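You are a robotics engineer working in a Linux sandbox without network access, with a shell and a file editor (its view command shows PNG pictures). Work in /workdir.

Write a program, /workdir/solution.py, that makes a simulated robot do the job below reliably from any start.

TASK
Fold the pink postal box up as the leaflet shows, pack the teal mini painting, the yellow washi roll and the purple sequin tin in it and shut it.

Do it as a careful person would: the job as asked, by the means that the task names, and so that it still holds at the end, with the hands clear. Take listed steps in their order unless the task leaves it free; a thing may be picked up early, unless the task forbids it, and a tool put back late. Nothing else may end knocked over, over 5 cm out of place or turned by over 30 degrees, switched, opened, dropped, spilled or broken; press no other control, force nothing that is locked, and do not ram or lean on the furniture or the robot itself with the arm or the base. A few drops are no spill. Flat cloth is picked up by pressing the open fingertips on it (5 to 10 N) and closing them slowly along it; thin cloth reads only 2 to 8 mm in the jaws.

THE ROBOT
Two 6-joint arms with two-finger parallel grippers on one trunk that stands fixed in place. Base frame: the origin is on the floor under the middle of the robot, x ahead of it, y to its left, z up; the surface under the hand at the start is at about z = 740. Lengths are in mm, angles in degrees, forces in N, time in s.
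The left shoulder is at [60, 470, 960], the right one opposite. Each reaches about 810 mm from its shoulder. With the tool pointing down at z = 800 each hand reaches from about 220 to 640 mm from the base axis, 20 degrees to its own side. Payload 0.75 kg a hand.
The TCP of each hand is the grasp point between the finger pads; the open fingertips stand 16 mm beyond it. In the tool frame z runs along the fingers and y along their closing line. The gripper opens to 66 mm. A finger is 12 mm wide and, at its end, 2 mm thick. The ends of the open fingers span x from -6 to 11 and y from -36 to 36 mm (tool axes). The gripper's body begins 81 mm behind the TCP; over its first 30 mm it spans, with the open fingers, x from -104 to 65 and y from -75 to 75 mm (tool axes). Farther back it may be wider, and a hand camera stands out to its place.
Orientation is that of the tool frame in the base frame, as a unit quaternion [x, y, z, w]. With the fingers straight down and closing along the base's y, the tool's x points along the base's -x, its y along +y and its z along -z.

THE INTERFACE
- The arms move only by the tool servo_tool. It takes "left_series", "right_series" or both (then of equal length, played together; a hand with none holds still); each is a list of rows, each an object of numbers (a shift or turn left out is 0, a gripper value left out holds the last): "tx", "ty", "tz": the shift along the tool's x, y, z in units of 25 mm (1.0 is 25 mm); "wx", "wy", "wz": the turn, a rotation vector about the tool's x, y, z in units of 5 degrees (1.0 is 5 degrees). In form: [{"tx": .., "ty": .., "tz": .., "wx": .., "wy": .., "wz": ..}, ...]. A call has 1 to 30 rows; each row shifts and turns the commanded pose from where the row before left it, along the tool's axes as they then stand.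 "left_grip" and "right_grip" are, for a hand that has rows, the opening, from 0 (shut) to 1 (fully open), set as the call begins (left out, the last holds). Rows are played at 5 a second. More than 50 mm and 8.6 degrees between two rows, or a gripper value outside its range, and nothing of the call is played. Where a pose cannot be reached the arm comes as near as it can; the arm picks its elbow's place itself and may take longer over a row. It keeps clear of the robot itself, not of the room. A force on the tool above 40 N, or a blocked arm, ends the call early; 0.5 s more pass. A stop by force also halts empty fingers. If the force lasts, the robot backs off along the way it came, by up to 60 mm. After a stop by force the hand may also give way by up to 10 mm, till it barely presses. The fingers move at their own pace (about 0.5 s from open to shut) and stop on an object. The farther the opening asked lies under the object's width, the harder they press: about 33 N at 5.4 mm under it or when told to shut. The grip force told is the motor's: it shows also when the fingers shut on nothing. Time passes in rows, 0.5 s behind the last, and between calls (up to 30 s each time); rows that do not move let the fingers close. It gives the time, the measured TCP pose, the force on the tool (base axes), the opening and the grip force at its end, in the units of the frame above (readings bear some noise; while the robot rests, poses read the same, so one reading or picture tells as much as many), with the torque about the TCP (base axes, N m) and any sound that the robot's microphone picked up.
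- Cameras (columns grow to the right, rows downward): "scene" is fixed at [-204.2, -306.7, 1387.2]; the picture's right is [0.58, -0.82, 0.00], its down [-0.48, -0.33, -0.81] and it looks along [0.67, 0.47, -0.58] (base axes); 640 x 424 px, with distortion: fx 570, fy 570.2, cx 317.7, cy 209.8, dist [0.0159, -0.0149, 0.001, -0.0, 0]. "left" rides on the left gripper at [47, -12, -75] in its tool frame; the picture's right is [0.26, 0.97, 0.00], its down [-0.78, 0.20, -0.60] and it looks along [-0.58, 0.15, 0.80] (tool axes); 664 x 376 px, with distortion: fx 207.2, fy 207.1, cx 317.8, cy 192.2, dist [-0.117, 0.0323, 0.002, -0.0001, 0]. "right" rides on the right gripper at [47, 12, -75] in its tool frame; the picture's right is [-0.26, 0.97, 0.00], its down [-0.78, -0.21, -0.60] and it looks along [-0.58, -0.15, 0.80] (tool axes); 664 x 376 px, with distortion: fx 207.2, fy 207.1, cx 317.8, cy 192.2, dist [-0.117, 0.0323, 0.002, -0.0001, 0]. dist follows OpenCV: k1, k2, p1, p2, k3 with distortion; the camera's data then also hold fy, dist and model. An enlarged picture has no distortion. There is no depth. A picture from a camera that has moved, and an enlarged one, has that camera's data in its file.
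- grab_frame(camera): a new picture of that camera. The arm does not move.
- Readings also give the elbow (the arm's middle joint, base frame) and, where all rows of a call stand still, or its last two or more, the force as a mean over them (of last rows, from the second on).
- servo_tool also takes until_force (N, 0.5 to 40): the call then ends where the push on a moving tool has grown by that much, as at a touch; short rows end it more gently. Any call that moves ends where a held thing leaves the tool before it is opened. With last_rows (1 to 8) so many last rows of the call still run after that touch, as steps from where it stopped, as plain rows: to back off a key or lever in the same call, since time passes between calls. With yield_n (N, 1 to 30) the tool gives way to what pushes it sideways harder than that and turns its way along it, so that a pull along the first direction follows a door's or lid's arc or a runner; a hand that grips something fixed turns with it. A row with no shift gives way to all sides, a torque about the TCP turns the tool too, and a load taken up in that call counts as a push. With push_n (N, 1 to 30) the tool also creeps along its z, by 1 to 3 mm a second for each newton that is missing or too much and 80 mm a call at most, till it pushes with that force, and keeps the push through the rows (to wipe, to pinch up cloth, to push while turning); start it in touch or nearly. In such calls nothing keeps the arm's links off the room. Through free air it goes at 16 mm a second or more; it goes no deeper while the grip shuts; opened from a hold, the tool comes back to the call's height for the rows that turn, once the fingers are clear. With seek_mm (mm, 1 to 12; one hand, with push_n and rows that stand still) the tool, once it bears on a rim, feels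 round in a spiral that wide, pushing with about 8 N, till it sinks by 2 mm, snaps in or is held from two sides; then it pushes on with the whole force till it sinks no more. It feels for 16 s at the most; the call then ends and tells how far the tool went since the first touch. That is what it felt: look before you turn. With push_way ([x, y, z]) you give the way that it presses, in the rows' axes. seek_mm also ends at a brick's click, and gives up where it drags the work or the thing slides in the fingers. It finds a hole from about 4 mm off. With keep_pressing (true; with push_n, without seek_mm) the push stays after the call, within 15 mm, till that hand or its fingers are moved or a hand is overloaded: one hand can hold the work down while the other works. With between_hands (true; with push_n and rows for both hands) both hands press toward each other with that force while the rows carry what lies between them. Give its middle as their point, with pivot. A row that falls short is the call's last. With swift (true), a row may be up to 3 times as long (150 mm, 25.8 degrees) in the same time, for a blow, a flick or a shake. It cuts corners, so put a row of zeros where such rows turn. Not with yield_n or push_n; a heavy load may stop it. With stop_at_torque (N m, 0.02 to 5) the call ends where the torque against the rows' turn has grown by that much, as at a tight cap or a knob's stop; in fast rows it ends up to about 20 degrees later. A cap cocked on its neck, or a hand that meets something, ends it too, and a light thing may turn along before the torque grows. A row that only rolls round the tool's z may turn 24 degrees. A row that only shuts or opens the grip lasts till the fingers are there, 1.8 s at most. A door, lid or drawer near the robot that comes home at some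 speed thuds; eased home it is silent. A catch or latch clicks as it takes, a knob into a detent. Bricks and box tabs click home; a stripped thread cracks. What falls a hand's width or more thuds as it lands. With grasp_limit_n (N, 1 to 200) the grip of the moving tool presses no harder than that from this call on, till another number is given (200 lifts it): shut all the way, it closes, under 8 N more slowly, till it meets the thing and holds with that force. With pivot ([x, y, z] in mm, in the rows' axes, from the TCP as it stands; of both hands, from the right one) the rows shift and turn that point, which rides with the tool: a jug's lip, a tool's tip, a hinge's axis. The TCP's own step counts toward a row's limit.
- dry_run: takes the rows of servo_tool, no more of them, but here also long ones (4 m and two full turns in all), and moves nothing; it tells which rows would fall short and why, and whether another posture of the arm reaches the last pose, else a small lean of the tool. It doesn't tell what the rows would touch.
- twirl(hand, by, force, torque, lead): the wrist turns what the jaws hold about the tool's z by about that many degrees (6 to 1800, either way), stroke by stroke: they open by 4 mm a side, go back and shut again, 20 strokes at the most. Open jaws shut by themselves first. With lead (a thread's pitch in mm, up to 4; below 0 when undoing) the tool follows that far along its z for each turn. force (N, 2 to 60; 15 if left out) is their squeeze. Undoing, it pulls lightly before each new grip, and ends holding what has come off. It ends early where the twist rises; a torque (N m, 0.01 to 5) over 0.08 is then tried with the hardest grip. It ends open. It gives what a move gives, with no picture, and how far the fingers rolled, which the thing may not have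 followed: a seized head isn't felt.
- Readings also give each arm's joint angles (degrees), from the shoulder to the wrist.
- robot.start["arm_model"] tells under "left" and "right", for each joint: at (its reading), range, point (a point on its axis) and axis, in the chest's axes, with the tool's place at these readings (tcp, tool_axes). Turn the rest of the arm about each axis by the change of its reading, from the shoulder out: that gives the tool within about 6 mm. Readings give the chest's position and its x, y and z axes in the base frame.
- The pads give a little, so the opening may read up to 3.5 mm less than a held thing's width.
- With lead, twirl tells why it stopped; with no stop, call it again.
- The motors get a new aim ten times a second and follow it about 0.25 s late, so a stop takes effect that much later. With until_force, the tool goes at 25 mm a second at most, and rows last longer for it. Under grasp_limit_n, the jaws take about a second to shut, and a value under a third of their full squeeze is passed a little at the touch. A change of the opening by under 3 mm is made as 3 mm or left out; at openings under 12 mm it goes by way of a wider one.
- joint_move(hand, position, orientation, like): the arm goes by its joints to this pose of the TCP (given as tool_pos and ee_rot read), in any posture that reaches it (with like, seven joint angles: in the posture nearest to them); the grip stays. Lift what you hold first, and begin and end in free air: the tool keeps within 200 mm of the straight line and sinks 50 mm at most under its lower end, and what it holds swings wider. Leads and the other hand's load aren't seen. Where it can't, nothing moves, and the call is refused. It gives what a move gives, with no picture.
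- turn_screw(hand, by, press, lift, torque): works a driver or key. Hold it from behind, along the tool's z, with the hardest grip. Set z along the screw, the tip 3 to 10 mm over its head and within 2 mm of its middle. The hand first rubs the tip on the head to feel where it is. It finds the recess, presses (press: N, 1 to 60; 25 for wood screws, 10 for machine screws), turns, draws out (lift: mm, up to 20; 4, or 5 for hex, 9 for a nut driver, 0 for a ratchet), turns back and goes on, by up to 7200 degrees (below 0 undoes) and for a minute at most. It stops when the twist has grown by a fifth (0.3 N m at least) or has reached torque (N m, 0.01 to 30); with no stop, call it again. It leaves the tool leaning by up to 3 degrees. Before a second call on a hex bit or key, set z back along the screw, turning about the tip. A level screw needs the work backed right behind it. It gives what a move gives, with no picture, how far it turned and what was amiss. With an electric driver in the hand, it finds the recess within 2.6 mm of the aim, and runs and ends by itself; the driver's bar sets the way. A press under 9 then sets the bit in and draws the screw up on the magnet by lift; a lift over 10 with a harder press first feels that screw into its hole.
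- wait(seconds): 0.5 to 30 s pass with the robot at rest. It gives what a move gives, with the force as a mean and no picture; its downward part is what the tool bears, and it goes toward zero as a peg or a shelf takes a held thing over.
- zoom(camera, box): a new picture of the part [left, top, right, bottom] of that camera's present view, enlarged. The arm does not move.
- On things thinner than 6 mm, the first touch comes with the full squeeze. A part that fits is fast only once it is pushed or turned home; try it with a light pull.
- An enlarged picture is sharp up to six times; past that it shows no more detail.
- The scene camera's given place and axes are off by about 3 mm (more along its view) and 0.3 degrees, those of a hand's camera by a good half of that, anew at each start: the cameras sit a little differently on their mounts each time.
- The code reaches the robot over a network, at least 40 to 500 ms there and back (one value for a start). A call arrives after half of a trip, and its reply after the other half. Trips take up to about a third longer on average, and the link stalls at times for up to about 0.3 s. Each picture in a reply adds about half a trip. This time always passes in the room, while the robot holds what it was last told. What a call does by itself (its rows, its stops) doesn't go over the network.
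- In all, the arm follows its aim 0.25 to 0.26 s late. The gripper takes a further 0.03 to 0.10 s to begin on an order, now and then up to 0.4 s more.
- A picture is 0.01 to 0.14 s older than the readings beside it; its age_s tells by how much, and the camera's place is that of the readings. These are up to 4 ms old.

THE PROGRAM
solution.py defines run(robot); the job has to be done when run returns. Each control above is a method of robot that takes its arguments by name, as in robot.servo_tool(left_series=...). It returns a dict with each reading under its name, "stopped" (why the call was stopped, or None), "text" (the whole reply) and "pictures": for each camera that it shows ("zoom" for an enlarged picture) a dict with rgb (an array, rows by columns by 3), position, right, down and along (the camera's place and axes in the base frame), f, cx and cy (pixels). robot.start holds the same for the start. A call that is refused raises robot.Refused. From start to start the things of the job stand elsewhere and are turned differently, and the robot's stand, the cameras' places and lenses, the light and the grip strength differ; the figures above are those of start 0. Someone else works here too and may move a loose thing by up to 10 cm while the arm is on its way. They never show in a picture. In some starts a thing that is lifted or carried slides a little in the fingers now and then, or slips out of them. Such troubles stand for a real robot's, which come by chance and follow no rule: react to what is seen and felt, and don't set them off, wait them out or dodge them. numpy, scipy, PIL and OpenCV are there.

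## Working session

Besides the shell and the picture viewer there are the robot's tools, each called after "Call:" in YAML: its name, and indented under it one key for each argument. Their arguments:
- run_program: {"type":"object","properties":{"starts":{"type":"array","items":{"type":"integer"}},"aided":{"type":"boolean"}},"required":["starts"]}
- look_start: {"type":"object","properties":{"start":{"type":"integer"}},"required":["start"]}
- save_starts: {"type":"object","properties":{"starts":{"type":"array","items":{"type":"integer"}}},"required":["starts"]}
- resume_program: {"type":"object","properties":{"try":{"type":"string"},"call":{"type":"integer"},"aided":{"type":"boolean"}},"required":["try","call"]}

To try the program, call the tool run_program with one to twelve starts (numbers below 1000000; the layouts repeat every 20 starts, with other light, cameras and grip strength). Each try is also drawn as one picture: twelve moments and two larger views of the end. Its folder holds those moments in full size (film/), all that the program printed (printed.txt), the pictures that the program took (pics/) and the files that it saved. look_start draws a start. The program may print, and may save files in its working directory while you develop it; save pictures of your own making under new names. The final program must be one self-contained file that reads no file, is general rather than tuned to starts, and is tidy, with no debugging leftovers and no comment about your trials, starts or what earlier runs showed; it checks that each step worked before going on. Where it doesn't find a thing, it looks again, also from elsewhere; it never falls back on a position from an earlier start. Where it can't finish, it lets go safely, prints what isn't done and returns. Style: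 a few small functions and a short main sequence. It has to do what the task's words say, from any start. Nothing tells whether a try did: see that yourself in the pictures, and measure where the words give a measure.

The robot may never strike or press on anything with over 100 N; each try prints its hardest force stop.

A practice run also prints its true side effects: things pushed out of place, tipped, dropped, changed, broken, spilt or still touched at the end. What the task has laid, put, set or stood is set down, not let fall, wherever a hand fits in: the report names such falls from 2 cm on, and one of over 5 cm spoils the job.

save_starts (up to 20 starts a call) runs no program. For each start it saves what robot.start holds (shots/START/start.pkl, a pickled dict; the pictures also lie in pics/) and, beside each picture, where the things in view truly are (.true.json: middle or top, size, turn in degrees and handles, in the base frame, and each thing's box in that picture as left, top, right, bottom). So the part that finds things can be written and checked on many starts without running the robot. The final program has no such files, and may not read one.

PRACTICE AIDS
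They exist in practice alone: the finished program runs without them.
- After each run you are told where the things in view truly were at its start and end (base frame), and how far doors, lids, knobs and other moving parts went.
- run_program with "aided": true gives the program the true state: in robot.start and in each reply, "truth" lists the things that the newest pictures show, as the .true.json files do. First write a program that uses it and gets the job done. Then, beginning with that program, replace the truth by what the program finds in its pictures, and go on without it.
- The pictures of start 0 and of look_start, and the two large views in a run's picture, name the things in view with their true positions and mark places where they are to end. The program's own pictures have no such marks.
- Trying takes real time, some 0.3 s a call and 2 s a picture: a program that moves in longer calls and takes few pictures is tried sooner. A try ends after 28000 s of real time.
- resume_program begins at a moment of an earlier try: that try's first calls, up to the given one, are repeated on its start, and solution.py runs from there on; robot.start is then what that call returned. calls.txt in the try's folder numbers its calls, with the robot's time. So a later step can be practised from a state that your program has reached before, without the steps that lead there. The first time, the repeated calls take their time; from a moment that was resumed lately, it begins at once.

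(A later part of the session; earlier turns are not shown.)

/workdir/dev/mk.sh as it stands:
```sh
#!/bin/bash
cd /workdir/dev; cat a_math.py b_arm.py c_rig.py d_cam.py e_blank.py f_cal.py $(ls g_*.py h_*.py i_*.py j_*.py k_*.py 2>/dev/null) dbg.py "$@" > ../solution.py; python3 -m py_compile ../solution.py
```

Call:
run_program:
  starts: [2,9,13,16,19]
  aided: true

```text
start 2: the program ran to its end; ended at 796 s after 358 calls; force stops 1, the hardest at 40 N; side effects: none; picture: runs/080_start2/film.png
truly, at the start (base frame, mm): pink postal box middle [464.0, 196.0, 749.0], turned 0.0 degrees; teal mini painting middle [567.0, -118.0, 756.0], turned -128.0 degrees; pink postal box inside top [464.0, 198.0, 751.0], turned 0.0 degrees; yellow washi roll middle [578.0, 19.0, 756.0], turned -15.0 degrees; purple sequin tin middle [459.0, -77.0, 756.0], turned -126.0 degrees; pink postal box left side middle [357.0, 196.0, 749.0], turned to -0.0 degrees (shut 90.0, open 0.0); pink postal box left back ear middle [357.0, 288.0, 749.0], turned to 0.0 degrees (shut 90.0, open 0.0); parcel project board middle [449.0, 203.0, 744.0], turned -90.0 degrees; pink postal box left front ear middle [358.0, 103.0, 749.0], turned to -0.0 degrees (shut 90.0, open 0.0); pink postal box back wall middle [463.0, 298.0, 749.0], turned to -0.0 degrees (shut 90.0, open 0.0); pink postal box front wall middle [464.0, 94.0, 749.0], turned to -0.0 degrees (shut 90.0, open 0.0); pink postal box inner wall middle [464.0, 18.0, 749.0], turned to 0.0 degrees (shut 90.0, open 0.0); pink postal box wall top middle [464.0, 56.0, 749.0], turned to 0.0 degrees (shut 90.0, open 0.0); pink postal box left lid wing middle [371.0, 397.0, 749.0], turned to 0.0 degrees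 (shut 90.0, open 0.0); pink postal box right side middle [570.0, 196.0, 749.0], turned to -0.0 degrees (shut 90.0, open 0.0); pink postal box lid middle [463.0, 394.0, 749.0], turned to -0.0 degrees (shut 90.0, open 0.0)
truly, at the end (base frame, mm): pink postal box middle [398.0, 67.0, 750.0], turned 0.0 degrees; teal mini painting middle [567.0, -118.0, 756.0], turned -128.0 degrees; pink postal box inside top [398.0, 68.0, 751.0], turned 0.0 degrees; yellow washi roll middle [580.0, 19.0, 756.0], turned -16.0 degrees; purple sequin tin middle [459.0, -78.0, 756.0], turned -126.0 degrees; pink postal box lid middle [399.0, 265.0, 749.0], turned to 0.0 degrees (shut 90.0, open 0.0); pink postal box right back ear middle [444.0, 129.0, 787.0], turned to 90.2 degrees (shut 90.0, open 0.0); pink postal box left back ear middle [355.0, 130.0, 786.0], turned to 90.3 degrees (shut 90.0, open 0.0); pink postal box back wall middle [399.0, 168.0, 750.0], turned to -0.1 degrees (shut 90.0, open 0.0); parcel project board middle [449.0, 202.0, 744.0], turned -90.0 degrees; pink postal box right lid wing middle [491.0, 268.0, 750.0], turned to 0.7 degrees (shut 90.0, open 0.0); pink postal box left lid wing middle [307.0, 268.0, 750.0], turned to 0.3 degrees (shut 90.0, open 0.0); pink postal box lid flap middle [400.0, 356.0, 750.0], turned to 0.1 degrees (shut 90.0, open 0.0); pink postal box left side middle [325.0, 67.0, 785.0], turned to 87.6 degrees (shut 90.0, open 0.0); pink postal box right side middle [474.0, 66.0, 784.0], turned to 84.0 degrees (shut 90.0, open 0.0); pink postal box inner wall middle [398.0, -17.0, 823.0], turned to 72.2 degrees (shut 90.0, open 0.0)
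truly, parts that move: pink postal box left side turns from 90 (shut) to 0 (open) degrees: -0 at the start, -0.3 to 145.7 on the way, 87.6 at the end; pink postal box left back ear turns from 90 (shut) to 0 (open) degrees: 0 at the start, -21.2 to 159.1 on the way, 90.3 at the end; pink postal box left front ear turns from 90 (shut) to 0 (open) degrees: -0 at the start, -21 to 149.5 on the way, 84.8 at the end; pink postal box back wall turns from 90 (shut) to 0 (open) degrees: -0 at the start, -3 to 0.7 on the way, -0.1 at the end; pink postal box front wall turns from 90 (shut) to 0 (open) degrees: -0 at the start, -2.5 to 90.4 on the way, 47.3 at the end; pink postal box inner wall turns from 90 (shut) to 0 (open) degrees: 0 at the start, 0 to 120.9 on the way, 72.2 at the end; pink postal box wall top turns from 90 (shut) to 0 (open) degrees: 0 at the start, -0.1 to 65.5 on the way, 34 at the end; pink postal box left lid wing turns from 90 (shut) to 0 (open) degrees: 0 at the start, 0 to 0.3 on the way, 0.3 at the end
FAILED [257] step 10 roll_front:1163/check_fold:849 the front does not stay up
FAILED [306] step 10 roll_front:1163/check_fold:849 the front does not stay up
FAILED [355] step 10 roll_front:1163/check_fold:849 the front does not stay up
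steps 0:0 1:44 2:92 3:107 4:119 5:129 6:140 7:150 8:162 9:189 10:208 END call 358 real 788 s

start 9: the program ran to its end; ended at 1190 s after 524 calls; force stops 3, the hardest at 43 N; side effects: order box roll is still touched; parcel board is still touched; picture: runs/080_start9/film.png
truly, at the start (base frame, mm): pink postal box middle [360.0, 220.0, 749.0], turned -1.0 degrees; teal mini painting middle [316.0, -201.0, 754.0], turned -110.0 degrees; pink postal box inside top [360.0, 222.0, 751.0], turned -1.0 degrees; yellow washi roll middle [352.0, -104.0, 756.0], turned 89.0 degrees; purple sequin tin middle [485.0, -137.0, 756.0], turned -167.0 degrees; pink postal box back wall middle [362.0, 322.0, 749.0], turned to -0.0 degrees (shut 90.0, open 0.0); pink postal box right side middle [466.0, 218.0, 749.0], turned to -0.0 degrees (shut 90.0, open 0.0); pink postal box right back ear middle [468.0, 311.0, 749.0], turned to 0.0 degrees (shut 90.0, open 0.0); parcel project board middle [345.0, 227.0, 744.0], turned -91.0 degrees; pink postal box right front ear middle [464.0, 125.0, 749.0], turned to -0.0 degrees (shut 90.0, open 0.0); pink postal box front wall middle [358.0, 118.0, 749.0], turned to -0.0 degrees (shut 90.0, open 0.0); pink postal box left side middle [253.0, 222.0, 749.0], turned to -0.0 degrees (shut 90.0, open 0.0); pink postal box left back ear middle [255.0, 315.0, 749.0], turned to 0.0 degrees (shut 90.0, open 0.0); pink postal box lid middle [364.0, 418.0, 749.0], turned to 0.0 degrees (shut 90.0, open 0.0); pink postal box right lid wing middle [456.0, 419.0, 749.0], turned to 0.0 degrees (shut 90.0, open 0.0); pink postal box wall top middle [357.0, 80.0, 749.0], turned to 0.0 degrees (shut 90.0, open 0.0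)
truly, at the end (base frame, mm): pink postal box middle [359.0, 217.0, 749.0], turned 1.0 degrees; teal mini painting middle [337.0, 196.0, 759.0], turned -89.0 degrees; pink postal box inside top [359.0, 219.0, 751.0], turned 1.0 degrees; yellow washi roll middle [348.0, 245.0, 759.0], turned 14.0 degrees; purple sequin tin middle [393.0, 220.0, 759.0], turned -122.0 degrees; pink postal box wall top middle [360.0, 154.0, 820.0], turned to 82.9 degrees (shut 90.0, open 0.0); pink postal box front wall middle [360.0, 151.0, 785.0], turned to 90.3 degrees (shut 90.0, open 0.0); pink postal box inner wall middle [360.0, 158.0, 785.0], turned to 96.5 degrees (shut 90.0, open 0.0); pink postal box lid flap middle [357.0, 474.0, 826.0], turned to 70.6 degrees (shut 90.0, open 0.0); pink postal box lid middle [357.0, 411.0, 782.0], turned to -2.0 degrees (shut 90.0, open 0.0); pink postal box left side middle [288.0, 216.0, 785.0], turned to 90.4 degrees (shut 90.0, open 0.0); pink postal box right side middle [431.0, 218.0, 785.0], turned to 89.4 degrees (shut 90.0, open 0.0); pink postal box left lid wing middle [291.0, 408.0, 807.0], turned to 91.0 degrees (shut 90.0, open 0.0); pink postal box right lid wing middle [424.0, 409.0, 807.0], turned to 91.8 degrees (shut 90.0, open 0.0); parcel project board middle [345.0, 227.0, 744.0], turned -91.0 degrees; pink postal box right back ear middle [401.0, 278.0, 785.0], turned to 95.4 degrees (shut 90.0, open 0.0)
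truly, parts that move: pink postal box back wall turns from 90 (shut) to 0 (open) degrees: -0 at the start, -1.8 to 36.3 on the way, 15.2 at the end; pink postal box right side turns from 90 (shut) to 0 (open) degrees: -0 at the start, -0 to 140.7 on the way, 89.4 at the end; pink postal box right back ear turns from 90 (shut) to 0 (open) degrees: 0 at the start, -8.7 to 159.8 on the way, 95.4 at the end; pink postal box right front ear turns from 90 (shut) to 0 (open) degrees: -0 at the start, -8.6 to 149.5 on the way, 90 at the end; pink postal box front wall turns from 90 (shut) to 0 (open) degrees: -0 at the start, -4.1 to 90.4 on the way, 90.3 at the end; pink postal box left side turns from 90 (shut) to 0 (open) degrees: -0 at the start, -0 to 145.4 on the way, 90.4 at the end; pink postal box left back ear turns from 90 (shut) to 0 (open) degrees: 0 at the start, -20.3 to 156.6 on the way, 93.8 at the end; pink postal box lid turns from 90 (shut) to 0 (open) degrees: 0 at the start, -2 to 8.2 on the way, -2 at the end
FAILED [348] step 16 teal mini painting pack:1445/carry:1384/travel:373 stopped in row 5 (right hand): the held thing left the tool; the commanded pose is now the measured one
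FAILED [473] step 19 shut_lid:1299/raise_lid:1286/travel:373 stopped in row 30 (left hand): the force on the tool passed its limit at 40 N (the readings are from after the
FAILED [497] step 19 shut_lid:1299/raise_lid:1286/travel:373 stopped in row 30 (left hand): the force on the tool passed its limit at 40 N (the readings are from after the
FAILED [521] step 19 shut_lid:1299/raise_lid:1286/travel:373 stopped in row 30 (left hand): the force on the tool passed its limit at 43 N (the readings are from after the
steps 0:0 1:41 2:89 3:104 4:116 5:126 6:137 7:147 8:159 9:186 10:199 11:238 12:265 13:284 14:304 15:325 16:336 17:396 18:429 19:463 END call 524 real 1098 s

start 13: the program ran to its end; ended at 1293 s after 523 calls; force stops 4, the hardest at 40 N; side effects: order box roll is still touched; parcel board is still touched; picture: runs/080_start13/film.png
truly, at the start (base frame, mm): pink postal box middle [404.0, 235.0, 749.0], turned 1.0 degrees; teal mini painting middle [315.0, -33.0, 756.0], turned -24.0 degrees; pink postal box inside top [404.0, 236.0, 751.0], turned 1.0 degrees; yellow washi roll middle [510.0, 60.0, 756.0], turned 2.0 degrees; purple sequin tin middle [458.0, -110.0, 756.0], turned 47.0 degrees; pink postal box right back ear middle [510.0, 328.0, 749.0], turned to 0.0 degrees (shut 90.0, open 0.0); pink postal box right lid wing middle [494.0, 437.0, 749.0], turned to 0.0 degrees (shut 90.0, open 0.0); pink postal box back wall middle [403.0, 336.0, 749.0], turned to -0.0 degrees (shut 90.0, open 0.0); pink postal box lid middle [402.0, 433.0, 749.0], turned to -0.0 degrees (shut 90.0, open 0.0); pink postal box right side middle [511.0, 236.0, 749.0], turned to -0.0 degrees (shut 90.0, open 0.0); pink postal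 box lid flap middle [401.0, 524.0, 749.0], turned to -0.0 degrees (shut 90.0, open 0.0); parcel project board middle [389.0, 241.0, 744.0], turned -89.0 degrees; pink postal box left lid wing middle [310.0, 435.0, 749.0], turned to 0.0 degrees (shut 90.0, open 0.0); pink postal box left back ear middle [297.0, 326.0, 749.0], turned to 0.0 degrees (shut 90.0, open 0.0); pink postal box left side middle [297.0, 233.0, 749.0], turned to -0.0 degrees (shut 90.0, open 0.0); pink postal box right front ear middle [512.0, 143.0, 749.0], turned to -0.0 degrees (shut 90.0, open 0.0)
truly, at the end (base frame, mm): pink postal box middle [405.0, 225.0, 749.0], turned 0.0 degrees; teal mini painting middle [384.0, 202.0, 759.0], turned -89.0 degrees; yellow washi roll middle [394.0, 252.0, 759.0], turned -30.0 degrees; purple sequin tin middle [442.0, 225.0, 759.0], turned -160.0 degrees; pink postal box wall top middle [405.0, 162.0, 820.0], turned to 79.8 degrees (shut 90.0, open 0.0); pink postal box front wall middle [405.0, 159.0, 785.0], turned to 90.1 degrees (shut 90.0, open 0.0); pink postal box inner wall middle [405.0, 166.0, 786.0], turned to 99.5 degrees (shut 90.0, open 0.0); pink postal box lid flap middle [405.0, 482.0, 825.0], turned to 72.7 degrees (shut 90.0, open 0.0); pink postal box lid middle [405.0, 420.0, 781.0], turned to -0.8 degrees (shut 90.0, open 0.0); pink postal box left side middle [334.0, 225.0, 785.0], turned to 91.0 degrees (shut 90.0, open 0.0); pink postal box right side middle [477.0, 225.0, 785.0], turned to 88.8 degrees (shut 90.0, open 0.0); pink postal box left lid wing middle [338.0, 417.0, 805.0], turned to 91.5 degrees (shut 90.0, open 0.0); pink postal box right lid wing middle [471.0, 417.0, 805.0], turned to 91.8 degrees (shut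 90.0, open 0.0); parcel project board middle [389.0, 241.0, 744.0], turned -89.0 degrees; pink postal box right back ear middle [448.0, 286.0, 785.0], turned to 95.8 degrees (shut 90.0, open 0.0); pink postal box left back ear middle [364.0, 286.0, 784.0], turned to 95.5 degrees (shut 90.0, open 0.0)
truly, parts that move: pink postal box right back ear turns from 90 (shut) to 0 (open) degrees: 0 at the start, -10.4 to 160 on the way, 95.8 at the end; pink postal box right lid wing turns from 90 (shut) to 0 (open) degrees: 0 at the start, -1.6 to 155.9 on the way, 91.8 at the end; pink postal box back wall turns from 90 (shut) to 0 (open) degrees: -0 at the start, -2.3 to 37 on the way, 14.1 at the end; pink postal box lid turns from 90 (shut) to 0 (open) degrees: -0 at the start, -1 to 7.1 on the way, -0.8 at the end; pink postal box right side turns from 90 (shut) to 0 (open) degrees: -0 at the start, -0 to 141.5 on the way, 88.8 at the end; pink postal box lid flap turns from 90 (shut) to 0 (open) degrees: -0 at the start, -42.2 to 139.9 on the way, 72.7 at the end; pink postal box left lid wing turns from 90 (shut) to 0 (open) degrees: 0 at the start, -0.1 to 155.8 on the way, 91.5 at the end; pink postal box left back ear turns from 90 (shut) to 0 (open) degrees: 0 at the start, -20.4 to 159.5 on the way, 95.5 at the end
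FAILED [61] step 1 start_sides:1479/start_side:938/raise_side:918 stopped in row 2 (left hand): the force on the tool passed its limit at 40 N (the readings are from after the 
FAILED [470] step 19 shut_lid:1299/raise_lid:1286/travel:373 stopped in row 1 (left hand): the force on the tool passed its limit at 40 N (the readings are from after the 
FAILED [495] step 19 shut_lid:1299/raise_lid:1286/travel:373 stopped in row 1 (left hand): the force on the tool passed its limit at 40 N (the readings are from after the 
FAILED [520] step 19 shut_lid:1299/raise_lid:1286/travel:373 stopped in row 1 (left hand): the force on the tool passed its limit at 40 N (the readings are from after the 
steps 0:0 1:41 2:104 3:121 4:133 5:143 6:154 7:164 8:175 9:202 10:215 11:256 12:284 13:303 14:323 15:345 16:356 17:391 18:424 19:459 END call 523 real 1202 s

start 16: the program ran to its end; ended at 1219 s after 499 calls; force stops 3, the hardest at 40 N; side effects: order box roll is still touched; order box lid is still touched; picture: runs/080_start16/film.png
truly, at the start (base frame, mm): pink postal box middle [406.0, 261.0, 749.0], turned 0.0 degrees; teal mini painting middle [527.0, -29.0, 756.0], turned -43.0 degrees; pink postal box inside top [406.0, 262.0, 751.0], turned 0.0 degrees; yellow washi roll middle [310.0, 74.0, 756.0], turned -155.0 degrees; purple sequin tin middle [384.0, -133.0, 756.0], turned 171.0 degrees; parcel project board middle [391.0, 268.0, 744.0], turned -90.0 degrees; pink postal box left side middle [299.0, 262.0, 749.0], turned to -0.0 degrees (shut 90.0, open 0.0); pink postal box back wall middle [407.0, 363.0, 749.0], turned to -0.0 degrees (shut 90.0, open 0.0); pink postal box left back ear middle [300.0, 354.0, 749.0], turned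 to 0.0 degrees (shut 90.0, open 0.0); pink postal box front wall middle [405.0, 159.0, 749.0], turned to -0.0 degrees (shut 90.0, open 0.0); pink postal box right side middle [513.0, 260.0, 749.0], turned to -0.0 degrees (shut 90.0, open 0.0); pink postal box left front ear middle [299.0, 169.0, 749.0], turned to -0.0 degrees (shut 90.0, open 0.0); pink postal box right back ear middle [513.0, 353.0, 749.0], turned to 0.0 degrees (shut 90.0, open 0.0); pink postal box wall top middle [405.0, 121.0, 749.0], turned to 0.0 degrees (shut 90.0, open 0.0); pink postal box right front ear middle [512.0, 167.0, 749.0], turned to -0.0 degrees (shut 90.0, open 0.0); pink postal box lid middle [407.0, 459.0, 749.0], turned to -0.0 degrees (shut 90.0, open 0.0)
truly, at the end (base frame, mm): pink postal box middle [415.0, 218.0, 749.0], turned 0.0 degrees; yellow washi roll middle [406.0, 245.0, 759.0], turned 113.0 degrees; pink postal box wall top middle [415.0, 155.0, 819.0], turned to 90.9 degrees (shut 90.0, open 0.0); pink postal box lid middle [416.0, 262.0, 869.0], turned to 45.1 degrees (shut 90.0, open 0.0); pink postal box front wall middle [415.0, 151.0, 785.0], turned to 89.6 degrees (shut 90.0, open 0.0); pink postal box back wall middle [416.0, 291.0, 784.0], turned to 79.5 degrees (shut 90.0, open 0.0); pink postal box right back ear middle [458.0, 278.0, 785.0], turned to 95.3 degrees (shut 90.0, open 0.0); pink postal box left back ear middle [374.0, 279.0, 784.0], turned to 95.6 degrees (shut 90.0, open 0.0); pink postal box right lid wing middle [484.0, 240.0, 858.0], turned to 86.6 degrees (shut 90.0, open 0.0); pink postal box lid flap middle [415.0, 199.0, 911.0], turned to 71.6 degrees (shut 90.0, open 0.0); pink postal box left lid wing middle [349.0,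 241.0, 857.0], turned to 90.4 degrees (shut 90.0, open 0.0); parcel project board middle [391.0, 267.0, 744.0], turned -90.0 degrees; pink postal box left side middle [344.0, 219.0, 785.0], turned to 90.4 degrees (shut 90.0, open 0.0); pink postal box right side middle [487.0, 217.0, 785.0], turned to 89.5 degrees (shut 90.0, open 0.0); parcel leaflet middle [730.0, 183.0, 873.0], turned -79.0 degrees
truly, parts that move: pink postal box left side turns from 90 (shut) to 0 (open) degrees: -0 at the start, -0.2 to 145.6 on the way, 90.4 at the end; pink postal box back wall turns from 90 (shut) to 0 (open) degrees: -0 at the start, -2.5 to 90.5 on the way, 79.5 at the end; pink postal box left back ear turns from 90 (shut) to 0 (open) degrees: 0 at the start, -20.8 to 160.4 on the way, 95.6 at the end; pink postal box front wall turns from 90 (shut) to 0 (open) degrees: -0 at the start, -6.6 to 90.4 on the way, 89.6 at the end; pink postal box right side turns from 90 (shut) to 0 (open) degrees: -0 at the start, -0 to 141.4 on the way, 89.5 at the end; pink postal box left front ear turns from 90 (shut) to 0 (open) degrees: -0 at the start, -20.6 to 149.4 on the way, 89.6 at the end; pink postal box right back ear turns from 90 (shut) to 0 (open) degrees: 0 at the start, -10.3 to 158.9 on the way, 95.3 at the end; pink postal box wall top turns from 90 (shut) to 0 (open) degrees: 0 at the start, -0.1 to 97.1 on the way, 90.9 at the end
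FAILED [450] step 19 shut_lid:1304/push_lid:1273 stopped in row 13 (left hand): the force on the tool passed its limit at 40 N (the readings are from after the
FAILED [473] step 19 shut_lid:1299/raise_lid:1287/push_lid:1273 stopped in row 28 (left hand): the force on the tool passed its limit at 40 N (the readings are from after the
FAILED [496] step 19 shut_lid:1299/raise_lid:1287/push_lid:1273 stopped in row 28 (left hand): the force on the tool passed its limit at 40 N (the readings are from after the
steps 0:0 1:42 2:90 3:105 4:117 5:127 6:138 7:148 8:160 9:189 10:202 11:243 12:271 13:290 14:310 15:332 16:343 17:378 18:397 19:431 END call 499 real 1127 s

start 19: the program ran to its end; ended at 1007 s after 461 calls; force stops 1, the hardest at 40 N; side effects: none; picture: runs/080_start19/film.png
truly, at the start (base frame, mm): pink postal box middle [370.0, 293.0, 749.0], turned 0.0 degrees; teal mini painting middle [474.0, -48.0, 756.0], turned -106.0 degrees; pink postal box inside top [370.0, 295.0, 751.0], turned 0.0 degrees; yellow washi roll middle [512.0, 37.0, 756.0], turned 109.0 degrees; purple sequin tin middle [481.0, 103.0, 756.0], turned -151.0 degrees; parcel project board middle [355.0, 300.0, 744.0], turned -90.0 degrees; pink postal box right side middle [477.0, 293.0, 749.0], turned to -0.0 degrees (shut 90.0, open 0.0); pink postal box inner wall middle [370.0, 115.0, 749.0], turned to 0.0 degrees (shut 90.0, open 0.0); pink postal box front wall middle [370.0, 191.0, 749.0], turned to -0.0 degrees (shut 90.0, open 0.0); pink postal box back wall middle [370.0, 395.0, 749.0], turned to -0.0 degrees (shut 90.0, open 0.0); pink postal box right front ear middle [476.0, 201.0, 749.0], turned to -0.0 degrees (shut 90.0, open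 0.0); pink postal box right back ear middle [476.0, 386.0, 749.0], turned to 0.0 degrees (shut 90.0, open 0.0); pink postal box left side middle [263.0, 293.0, 749.0], turned to -0.0 degrees (shut 90.0, open 0.0); pink postal box wall top middle [370.0, 153.0, 749.0], turned to 0.0 degrees (shut 90.0, open 0.0); pink postal box left front ear middle [264.0, 201.0, 749.0], turned to -0.0 degrees (shut 90.0, open 0.0); pink postal box left back ear middle [264.0, 386.0, 749.0], turned to 0.0 degrees (shut 90.0, open 0.0)
truly, at the end (base frame, mm): pink postal box middle [369.0, 218.0, 749.0], turned 0.0 degrees; teal mini painting middle [348.0, 197.0, 759.0], turned -88.0 degrees; pink postal box inside top [369.0, 220.0, 751.0], turned 0.0 degrees; yellow washi roll middle [356.0, 247.0, 759.0], turned 48.0 degrees; purple sequin tin middle [581.0, 121.0, 759.0], turned 115.0 degrees; parcel leaflet middle [691.0, 223.0, 873.0], turned -92.0 degrees; pink postal box right side middle [441.0, 218.0, 785.0], turned to 88.8 degrees (shut 90.0, open 0.0); pink postal box wall top middle [369.0, 154.0, 820.0], turned to 76.4 degrees (shut 90.0, open 0.0); pink postal box inner wall middle [369.0, 158.0, 786.0], turned to 102.8 degrees (shut 90.0, open 0.0); pink postal box front wall middle [369.0, 151.0, 785.0], turned to 89.8 degrees (shut 90.0, open 0.0); pink postal box right back ear middle [412.0, 279.0, 785.0], turned to 93.5 degrees (shut 90.0, open 0.0); pink postal box left back ear middle [327.0, 279.0, 784.0], turned to 93.8 degrees (shut 90.0, open 0.0); pink postal box left side middle [298.0, 218.0, 785.0], turned to 91.0 degrees (shut 90.0, open 0.0); pink postal box back wall middle [369.0, 318.0, 760.0], turned to 17.1 degrees (shut 90.0, open 0.0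); parcel project board middle [355.0, 300.0, 744.0], turned -90.0 degrees; pink postal box right lid wing middle [435.0, 406.0, 812.0], turned to 90.7 degrees (shut 90.0, open 0.0)
truly, parts that move: pink postal box right side turns from 90 (shut) to 0 (open) degrees: -0 at the start, -0 to 142.5 on the way, 88.8 at the end; pink postal box inner wall turns from 90 (shut) to 0 (open) degrees: 0 at the start, 0 to 107.1 on the way, 102.8 at the end; pink postal box front wall turns from 90 (shut) to 0 (open) degrees: -0 at the start, -2 to 90.5 on the way, 89.8 at the end; pink postal box back wall turns from 90 (shut) to 0 (open) degrees: -0 at the start, -4.1 to 36.9 on the way, 17.1 at the end; pink postal box right front ear turns from 90 (shut) to 0 (open) degrees: -0 at the start, -12.4 to 150.1 on the way, 89.6 at the end; pink postal box right back ear turns from 90 (shut) to 0 (open) degrees: 0 at the start, -12.6 to 159.3 on the way, 93.5 at the end; pink postal box left side turns from 90 (shut) to 0 (open) degrees: -0 at the start, -0 to 146.4 on the way, 91 at the end; pink postal box wall top turns from 90 (shut) to 0 (open) degrees: 0 at the start, -0.1 to 79.8 on the way, 76.4 at the end
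FAILED [63] step 1 start_sides:1479/start_side:938/raise_side:924 stopped in row 12 (left hand): the force on the tool passed its limit at 40 N (the readings are from after the
FAILED [432] step 18 purple sequin tin pack:1439/aim_at:1369/best_grasp:1361 the purple sequin tin cannot be grasped where it lies
FAILED [445] step 18 purple sequin tin pack:1439/aim_at:1369/best_grasp:1361 the purple sequin tin cannot be grasped where it lies
FAILED [458] step 18 purple sequin tin pack:1439/aim_at:1369/best_grasp:1361 the purple sequin tin cannot be grasped where it lies
steps 0:0 1:39 2:99 3:116 4:128 5:138 6:149 7:159 8:171 9:198 10:211 11:258 12:285 13:304 14:324 15:345 16:356 17:391 18:425 END call 461 real 953 s
```

```bash
cd /workdir/src; export NOITEM=1; for s in 2 9 13 16 19; do echo "== $s"; ./lg 080_start$s 10 | grep -E "curl_front|latch_front|click" | awk '/curl_front/{if(!c++)print; last=$0; next} {if(last){print last; last=""} print}' | sed -E 's/(latch|curl)_front:1//; s/ (box|Sn|Sf|efn|eff)=[^ ]*//g' | cut -c1-100; done; ./lg 080_start13 19 | tail -3; ./lg 080_start16 19 | tail -9; ./lg 080_start13 1 | tail -4; ./lg 080_start19 1 | tail -5; NOITEM= ./lg 080_start19 18 | tail -5
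```

```text
== 2
[219] 104 R w66.0 f3,-1,6
[228] 109 R w19.6 f-8,-15,4 e1,3,4 | I=108
[229] 129 R w32.4 f2,5,6
[230] 130 R w8.0 f1,0,-9 e-2,0,-7 | I=117
[231] 137 R w13.6 f3,7,-9 e-3,1,-9 | T=58
[232] 138 R w8.8 f1,5,20 e-4,0,-2 | T=61
[233] 137 R w13.2 f7,15,-9 e-4,2,-8 | T=56
[234] 138 R w8.8 f2,5,23 | T=63
[235] 140 R w13.6 f0,2,8 e-4,0,-5 | T=60
[236] 141 R w24.8 f-10,-16,2 | T=57
[237] 142 R w24.4 f1,-0,-8 e-3,-2,-11 | F=52 T=34 I=72
== 9
[210] 104 R w66.0 f3,-0,5
[218] 109 R w22.2 f-4,-7,4 e1,9,7
[219] 129 R w33.2 f4,9,10 e0,7,10
[220] 130 R w8.7 f6,13,-1 | T=70 I=110
[221] 137 R w13.4 f5,6,-7 e-2,1,-4
[222] 138 R w9.1 f2,9,17 e-4,1,-4 | T=81 I=100 heard: click, click
[223] 140 R w12.7 f-2,-2,13 e-4,-1,-4
[224] 141 R w23.6 f-2,-2,-4 |
[225] 142 R w23.6 f9,17,-4 e-1,-1,-4
== 13
[226] 104 R w65.9 f2,0,4
[236] 109 R w21.1 f-6,-11,3 e1,5,5 |
[237] 129 R w32.4 f0,4,8 e-1,4,4
[238] 130 R w8.2 f1,0,-8 e-0,-1,-6 | T=74 I=106
[239] 137 R w13.3 f-0,-1,-7 e-1,-1,-7
[240] 138 R w9.0 f-1,-3,20 | T=80 I=100 heard: click, click
[241] 140 R w12.9 f4,6,9 e-3,-1,-4 |
[242] 141 R w23.8 f4,7,-5 e-2,-2,-4
[243] 142 R w23.8 f5,8,-6 e-0,-1,-5
== 16
[213] 104 R w66.0 f4,0,5
[221] 109 R w21.6 f-5,-12,6 e3,8,11 | I=67
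[222] 129 R w32.8 f5,14,10 e2,7,12
[223] 130 R w14.3 f-1,-2,-4 e1,3,3 | T=73 I=100
[224] 132 R w8.4 f5,8,-3 | T=70 I=110
[225] 137 R w13.2 f8,14,-8 e-1,1,-5
[226] 138 R w8.8 f1,5,22 e-4,1,1 | T=81 I=99 heard: click, click
[227] 140 R w12.5 f2,8,14 e-5,-0,-5
[228] 141 R w24.4 f8,17,-4 |
[229] 142 R w24.4 f13,24,-3 e-0,-2,-5
== 19
[222] 104 R w66.0 f3,-0,5 e-1,-1,-5
[233] 109 R w20.1 f-8,-16,3 e0,3,1 | I=92
[234] 129 R w32.5 f-6,-12,7 | T=76 I=95
[235] 130 R w8.1 f-1,-3,-11 e-0,-2,-9 | T=73 I=107
[236] 137 R w13.3 f-1,-2,-7 e-1,-1,-6
[237] 138 R w8.7 f-2,-1,20 e-4,-2,-5 | T=76 I=105
[238] 137 R w12.7 f-1,-2,-7 e0,-2,-5
[239] 138 R w8.7 f-5,-12,23 e-2,-2,-4
[240] 140 R w13.6 f-2,-6,12 e-2,-4,-5
[241] 141 R w23.6 f-2,-5,-4 | I=103
[242] 142 R w23.6 f8,20,-4 e-1,-2,-6
[244] press_front:1119 R w0.0 f0,-1,20 | T=80 I=100 heard: click, click
[469] raise_lid:1286 L w0.0 f-9,-5,7
[470] raise_lid:1286 L w0.0 f2,1,2 e3,1,13 |  STOP 1 force
FAILED [470] step 19 shut_lid:1299/raise_lid:1286/travel:373 STOP 1 force
[443] push_lid:1273 L w0.0 f-7,6,7 e4,4,-2 | B=90
[444] raise_lid:1289
[445] push_lid:1273 L w0.0 f-1,3,-8 | box=406,231,751,-1,1 L=46
[446] push_lid:1273 L w66.0 f-9,10,-1 e0,1,-3 | box=406,231,749,-1,0 I=97 L=50
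[447] push_lid:1273 L w59.8 f-8,8,-0 | fl=76
[448] push_lid:1273 L w53.0 f-17,15,25 e1,2,12 | T=84 I=95 L=61 fl=102
[449] shut_lid:1303 R w59.4 f13,15,-9 e-2,-1,-5 | T=87 I=92
[450] push_lid:1273 L w65.3 f0,-1,2 e11,13,39 | box=415,218,749,-1,0 T=91 I=88 L=63 fl=100 STOP 13 force
FAILED [450] step 19 shut_lid:1304/push_lid:1273 STOP 13 force
[59] raise_side:916 L w65.9 f4,-2,5 e1,-3,1
[60] raise_side:917 L w52.6 f-1,-3,9 | B=0
[61] raise_side:918 L w48.0 f0,1,5 e-35,-4,-35 | box=416,236,749,1,0 Sn=27 STOP 2 force
FAILED [61] step 1 start_sides:1479/start_side:938/raise_side:918 STOP 2 force
[60] raise_side:918 L w3.1 f8,-0,11 e5,1,10 | box=346,296,749,0,0 Sf=83
[61] raise_side:919 L w2.8 f7,0,10 e4,1,10
[62] raise_side:923 L w7.1 f-16,10,13 e-1,4,5 | box=376,275,749,-2,0 Sf=66
[63] raise_side:924 L w1.9 f2,1,3 e-27,2,14 | box=425,269,760,2,6 Sn=3 Sf=130 STOP 12 force
FAILED [63] step 1 start_sides:1479/start_side:938/raise_side:924 STOP 12 force
[429]   LOOK [366.3 218.3  -0.1] err [-1.1 -0.3 -0.2] B=17(-0) eff=83(-7)
[430]   SPOT tin [583. 122.] err [4.  0.1]
[431] measure_thing:1345 L w66.0 f2,-1,5 e-0,-1,6
[432]   THING purple sequin tin [590.  118.3 739.8 138.9] err [ 11.   -3.6 -19.2] 24
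FAILED [432] step 18 purple sequin tin pack:1439/aim_at:1369/best_grasp:1361 the purple sequin tin cannot be grasped where it lies
```

```bash
cd /workdir/src; export NOITEM=1; for s in 080_start2 080_start9 080_start16 079_start5 075_start2; do echo "== $s"; grep -E "curl_front|roll_front" ../runs/$s/log.txt | grep -E " R w" | grep -E " (T|I|F|Sf|Sn)=" | head -7 | sed -E 's/(latch|curl)_front:1//; s/stopped.*/STOP/' | cut -c1-130; done; ./lg 080_start2 10 | head -8
```

```text
== 080_start2
[221] 107 R w66.0 f-2,-4,7 e4,-2,4 | efn=97 eff=90 F=90 T=66 I=27
[222] 109 R w56.0 f0,1,0 e4,-1,6 | T=60 I=50 STOP
[224] 109 R w45.2 f-10,-14,7 e3,0,5 | T=62 I=68
[225] 109 R w31.2 f-4,-5,1 e3,0,5 | Sn=87 efn=92 I=90 STOP
[227] 109 R w22.0 f-9,-15,7 e3,3,5 | box=398,70,749,-1,0 efn=90 I=102
[228] 109 R w19.6 f-8,-15,4 e1,3,4 | I=108
[275] 107 R w66.0 f-10,-12,6 e2,-4,-0 | efn=88 eff=88 F=76 I=77
== 080_start9
[212] 107 R w66.0 f-0,1,7 e2,1,4 | Sn=87 efn=93 eff=89 F=88 T=79 I=15
[213] 109 R w55.5 f-7,-9,6 | Sn=89 F=90 T=89 I=26
[214] 109 R w43.5 f-8,-12,6 e3,1,5 | T=93 I=37
[215] 109 R w32.8 f-2,-2,-0 e2,2,5 | efn=90 T=96 I=53 STOP
[217] 109 R w22.6 f-7,-11,5 e1,4,4 | I=66
== 080_start16
[215] 107 R w66.0 f-1,-1,7 e2,1,4 | efn=95 eff=90 F=89 T=78 I=14
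[216] 109 R w55.7 f-12,-14,5 e3,1,4 | Sn=89 efn=93 T=86 I=25
[217] 109 R w45.1 f-12,-17,6 e3,2,6 | efn=91 T=96 I=31
[218] 109 R w32.3 f5,7,2 e3,3,7 | I=49 STOP
[220] 109 R w22.4 f-9,-16,6 e3,4,7 | I=64
[221] 109 R w21.6 f-5,-12,6 e3,8,11 | I=67
== 079_start5
[209] 092 R w65.9 f4,2,8 e6,0,10 | efn=96 eff=90 F=90 T=63 I=22
[210] 094 R w56.3 f-9,-15,6 e5,0,8 | I=45
[211] 094 R w43.3 f-9,-18,6 e4,0,6 | Sn=87 efn=94 T=66 I=65
[212] 094 R w32.2 f7,14,2 e3,1,5 | box=369,126,749,-1,0 I=83 STOP
[214] 094 R w20.3 f-5,-11,-0 | efn=90 T=68 I=99 STOP
[216] 094 R w20.4 f-9,-22,4 | I=105
[258] 092 R w65.9 f-10,-14,5 e0,-3,-0 | efn=89 eff=89 F=82 I=69
== 075_start2
[182] roll_front:1061 L w2.0 f-14,10,2 R w0.0 f12,6,-7 e3,2,-3 | box=396,67,751,0,0 F=43 T=13 I=7
[184] 023 R w65.6 f-10,-11,2 | Sn=85 efn=89 eff=89 F=84
[185] 025 R w66.0 f5,3,7 e5,1,6 | efn=95 F=90 T=70 I=19
[186] 027 R w55.2 f-10,-14,6 e4,1,6 | Sn=87 T=72 I=37
[187] 027 R w44.0 f3,4,1 e4,2,7 | box=395,69,750,-1,0 T=76 I=52 STOP
[189] 027 R w31.2 f-9,-13,6 | T=84 I=68
[190] 027 R w21.6 f-8,-13,4 e1,3,3 | Sn=89 efn=91 T=88 I=76
STEP 10 roll_front call 208 clock 501.9
[213]   LOOK [396.6  67.1  -0.3] err [-0.3  0.6 -0.2] F=43(-0) T=2(+1) I=-1(-2)
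[214] take_far_side:1005 L w32.0 f-15,8,1
[215] take_far_side:1005 L w32.0 f4,-2,5
[216] take_far_side:1005 L w32.0 f-15,9,4
[217] take_far_side:1005 L w2.0 f-13,8,4
[218] roll_front:1151 L w2.0 f13,-5,13 e2,1,-3 | box=397,67,749,0,0 Sf=88
[219] curl_front:1104 R w66.0 f3,-1,6
```

```bash
cd /workdir/src && ls -la && wc -l [a-m]_*.py && cat mk.sh && cat lg && cat ed.py
```

```text
total 156
drwxr-xr-x 2 agent agent  4096 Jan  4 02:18 .
drwxr-xr-x 9 agent agent  4096 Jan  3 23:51 ..
-rw-r--r-- 1 agent agent  4872 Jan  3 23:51 a_math.py
-rw-r--r-- 1 agent agent  7499 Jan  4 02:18 b_arm.py
-rw-r--r-- 1 agent agent  6414 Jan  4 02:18 c_rig.py
-rw-r--r-- 1 agent agent  6172 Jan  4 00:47 d_box.py
-rw-r--r-- 1 agent agent  9598 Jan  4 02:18 dbg.py
-rw-r--r-- 1 agent agent  1724 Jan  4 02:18 dry.py
-rw-r--r-- 1 agent agent   154 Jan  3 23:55 dryall.sh
-rw-r--r-- 1 agent agent  9099 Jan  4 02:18 e_see.py
-rw-r--r-- 1 agent agent   251 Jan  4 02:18 ed.py
-rw-r--r-- 1 agent agent  3634 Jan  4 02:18 f_cal.py
-rw-r--r-- 1 agent agent  3369 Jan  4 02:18 g_things.py
-rw-r--r-- 1 agent agent 14565 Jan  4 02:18 h_tray.py
-rw-r--r-- 1 agent agent  5897 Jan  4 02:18 i_lid.py
-rw-r--r-- 1 agent agent  6691 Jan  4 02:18 j_pack.py
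-rw-r--r-- 1 agent agent   959 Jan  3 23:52 ld.py
-rwxr-xr-x 1 agent agent   460 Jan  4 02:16 lg
-rw-r--r-- 1 agent agent  1759 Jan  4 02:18 m_main.py
-rwxr-xr-x 1 agent agent   243 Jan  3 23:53 mk.sh
-rw-r--r-- 1 agent agent   757 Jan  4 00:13 relook.py
-rw-r--r-- 1 agent agent   688 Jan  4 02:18 t1.py
-rw-r--r-- 1 agent agent   498 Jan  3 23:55 t2.py
-rw-r--r-- 1 agent agent  1707 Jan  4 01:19 x1.py
-rw-r--r-- 1 agent agent  4371 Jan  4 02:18 zfake.py
  144 a_math.py
  140 b_arm.py
  124 c_rig.py
  126 d_box.py
  171 e_see.py
   71 f_cal.py
   66 g_things.py
  323 h_tray.py
  144 i_lid.py
  140 j_pack.py
   46 m_main.py
 1495 total
#!/bin/bash
# mk.sh final | mk.sh 'settings'
cd /workdir/src
if [ "$1" = final ]; then cat [a-m]_*.py > ../solution.py; else (cat [a-m]_*.py dbg.py; echo "$1"; [ -n "$2" ] && cat "$2") > ../solution.py; fi
python3 -m py_compile ../solution.py
#!/bin/bash
# lg run step [maxlines] : log of a step up to its first failure
awk -v s="^STEP $2 " '$0~s{p=1;print;next} /^STEP/{if(p)exit} p{print} /^FAILED/{if(p&&!ENVIRON["ALL"])exit}' /workdir/runs/$1/log.txt | grep -vE "look_over:|let_go:|spot_things:" | sed -E 's/stopped in row ([0-9]+) \([a-z]+ hand\): the (held|force).*/STOP \1 \2/; s/ \| *$//' | { [ -n "$NOITEM" ] && sed -E 's/ (painting|roll|tin)=[^ ]*//g' || cat; } | cut -c1-190 | head -${3:-60}
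def sub(f,a,b,n=1):
    s=open(f).read(); assert a in s,(f,a); open(f,'w').write(s.replace(a,b) if n==0 else s.replace(a,b,n))
def cut(f,a,b,new):
    s=open(f).read(); i=s.index(a); j=s.index(b,i) if b else len(s); open(f,'w').write(s[:i]+new+s[j:])
```

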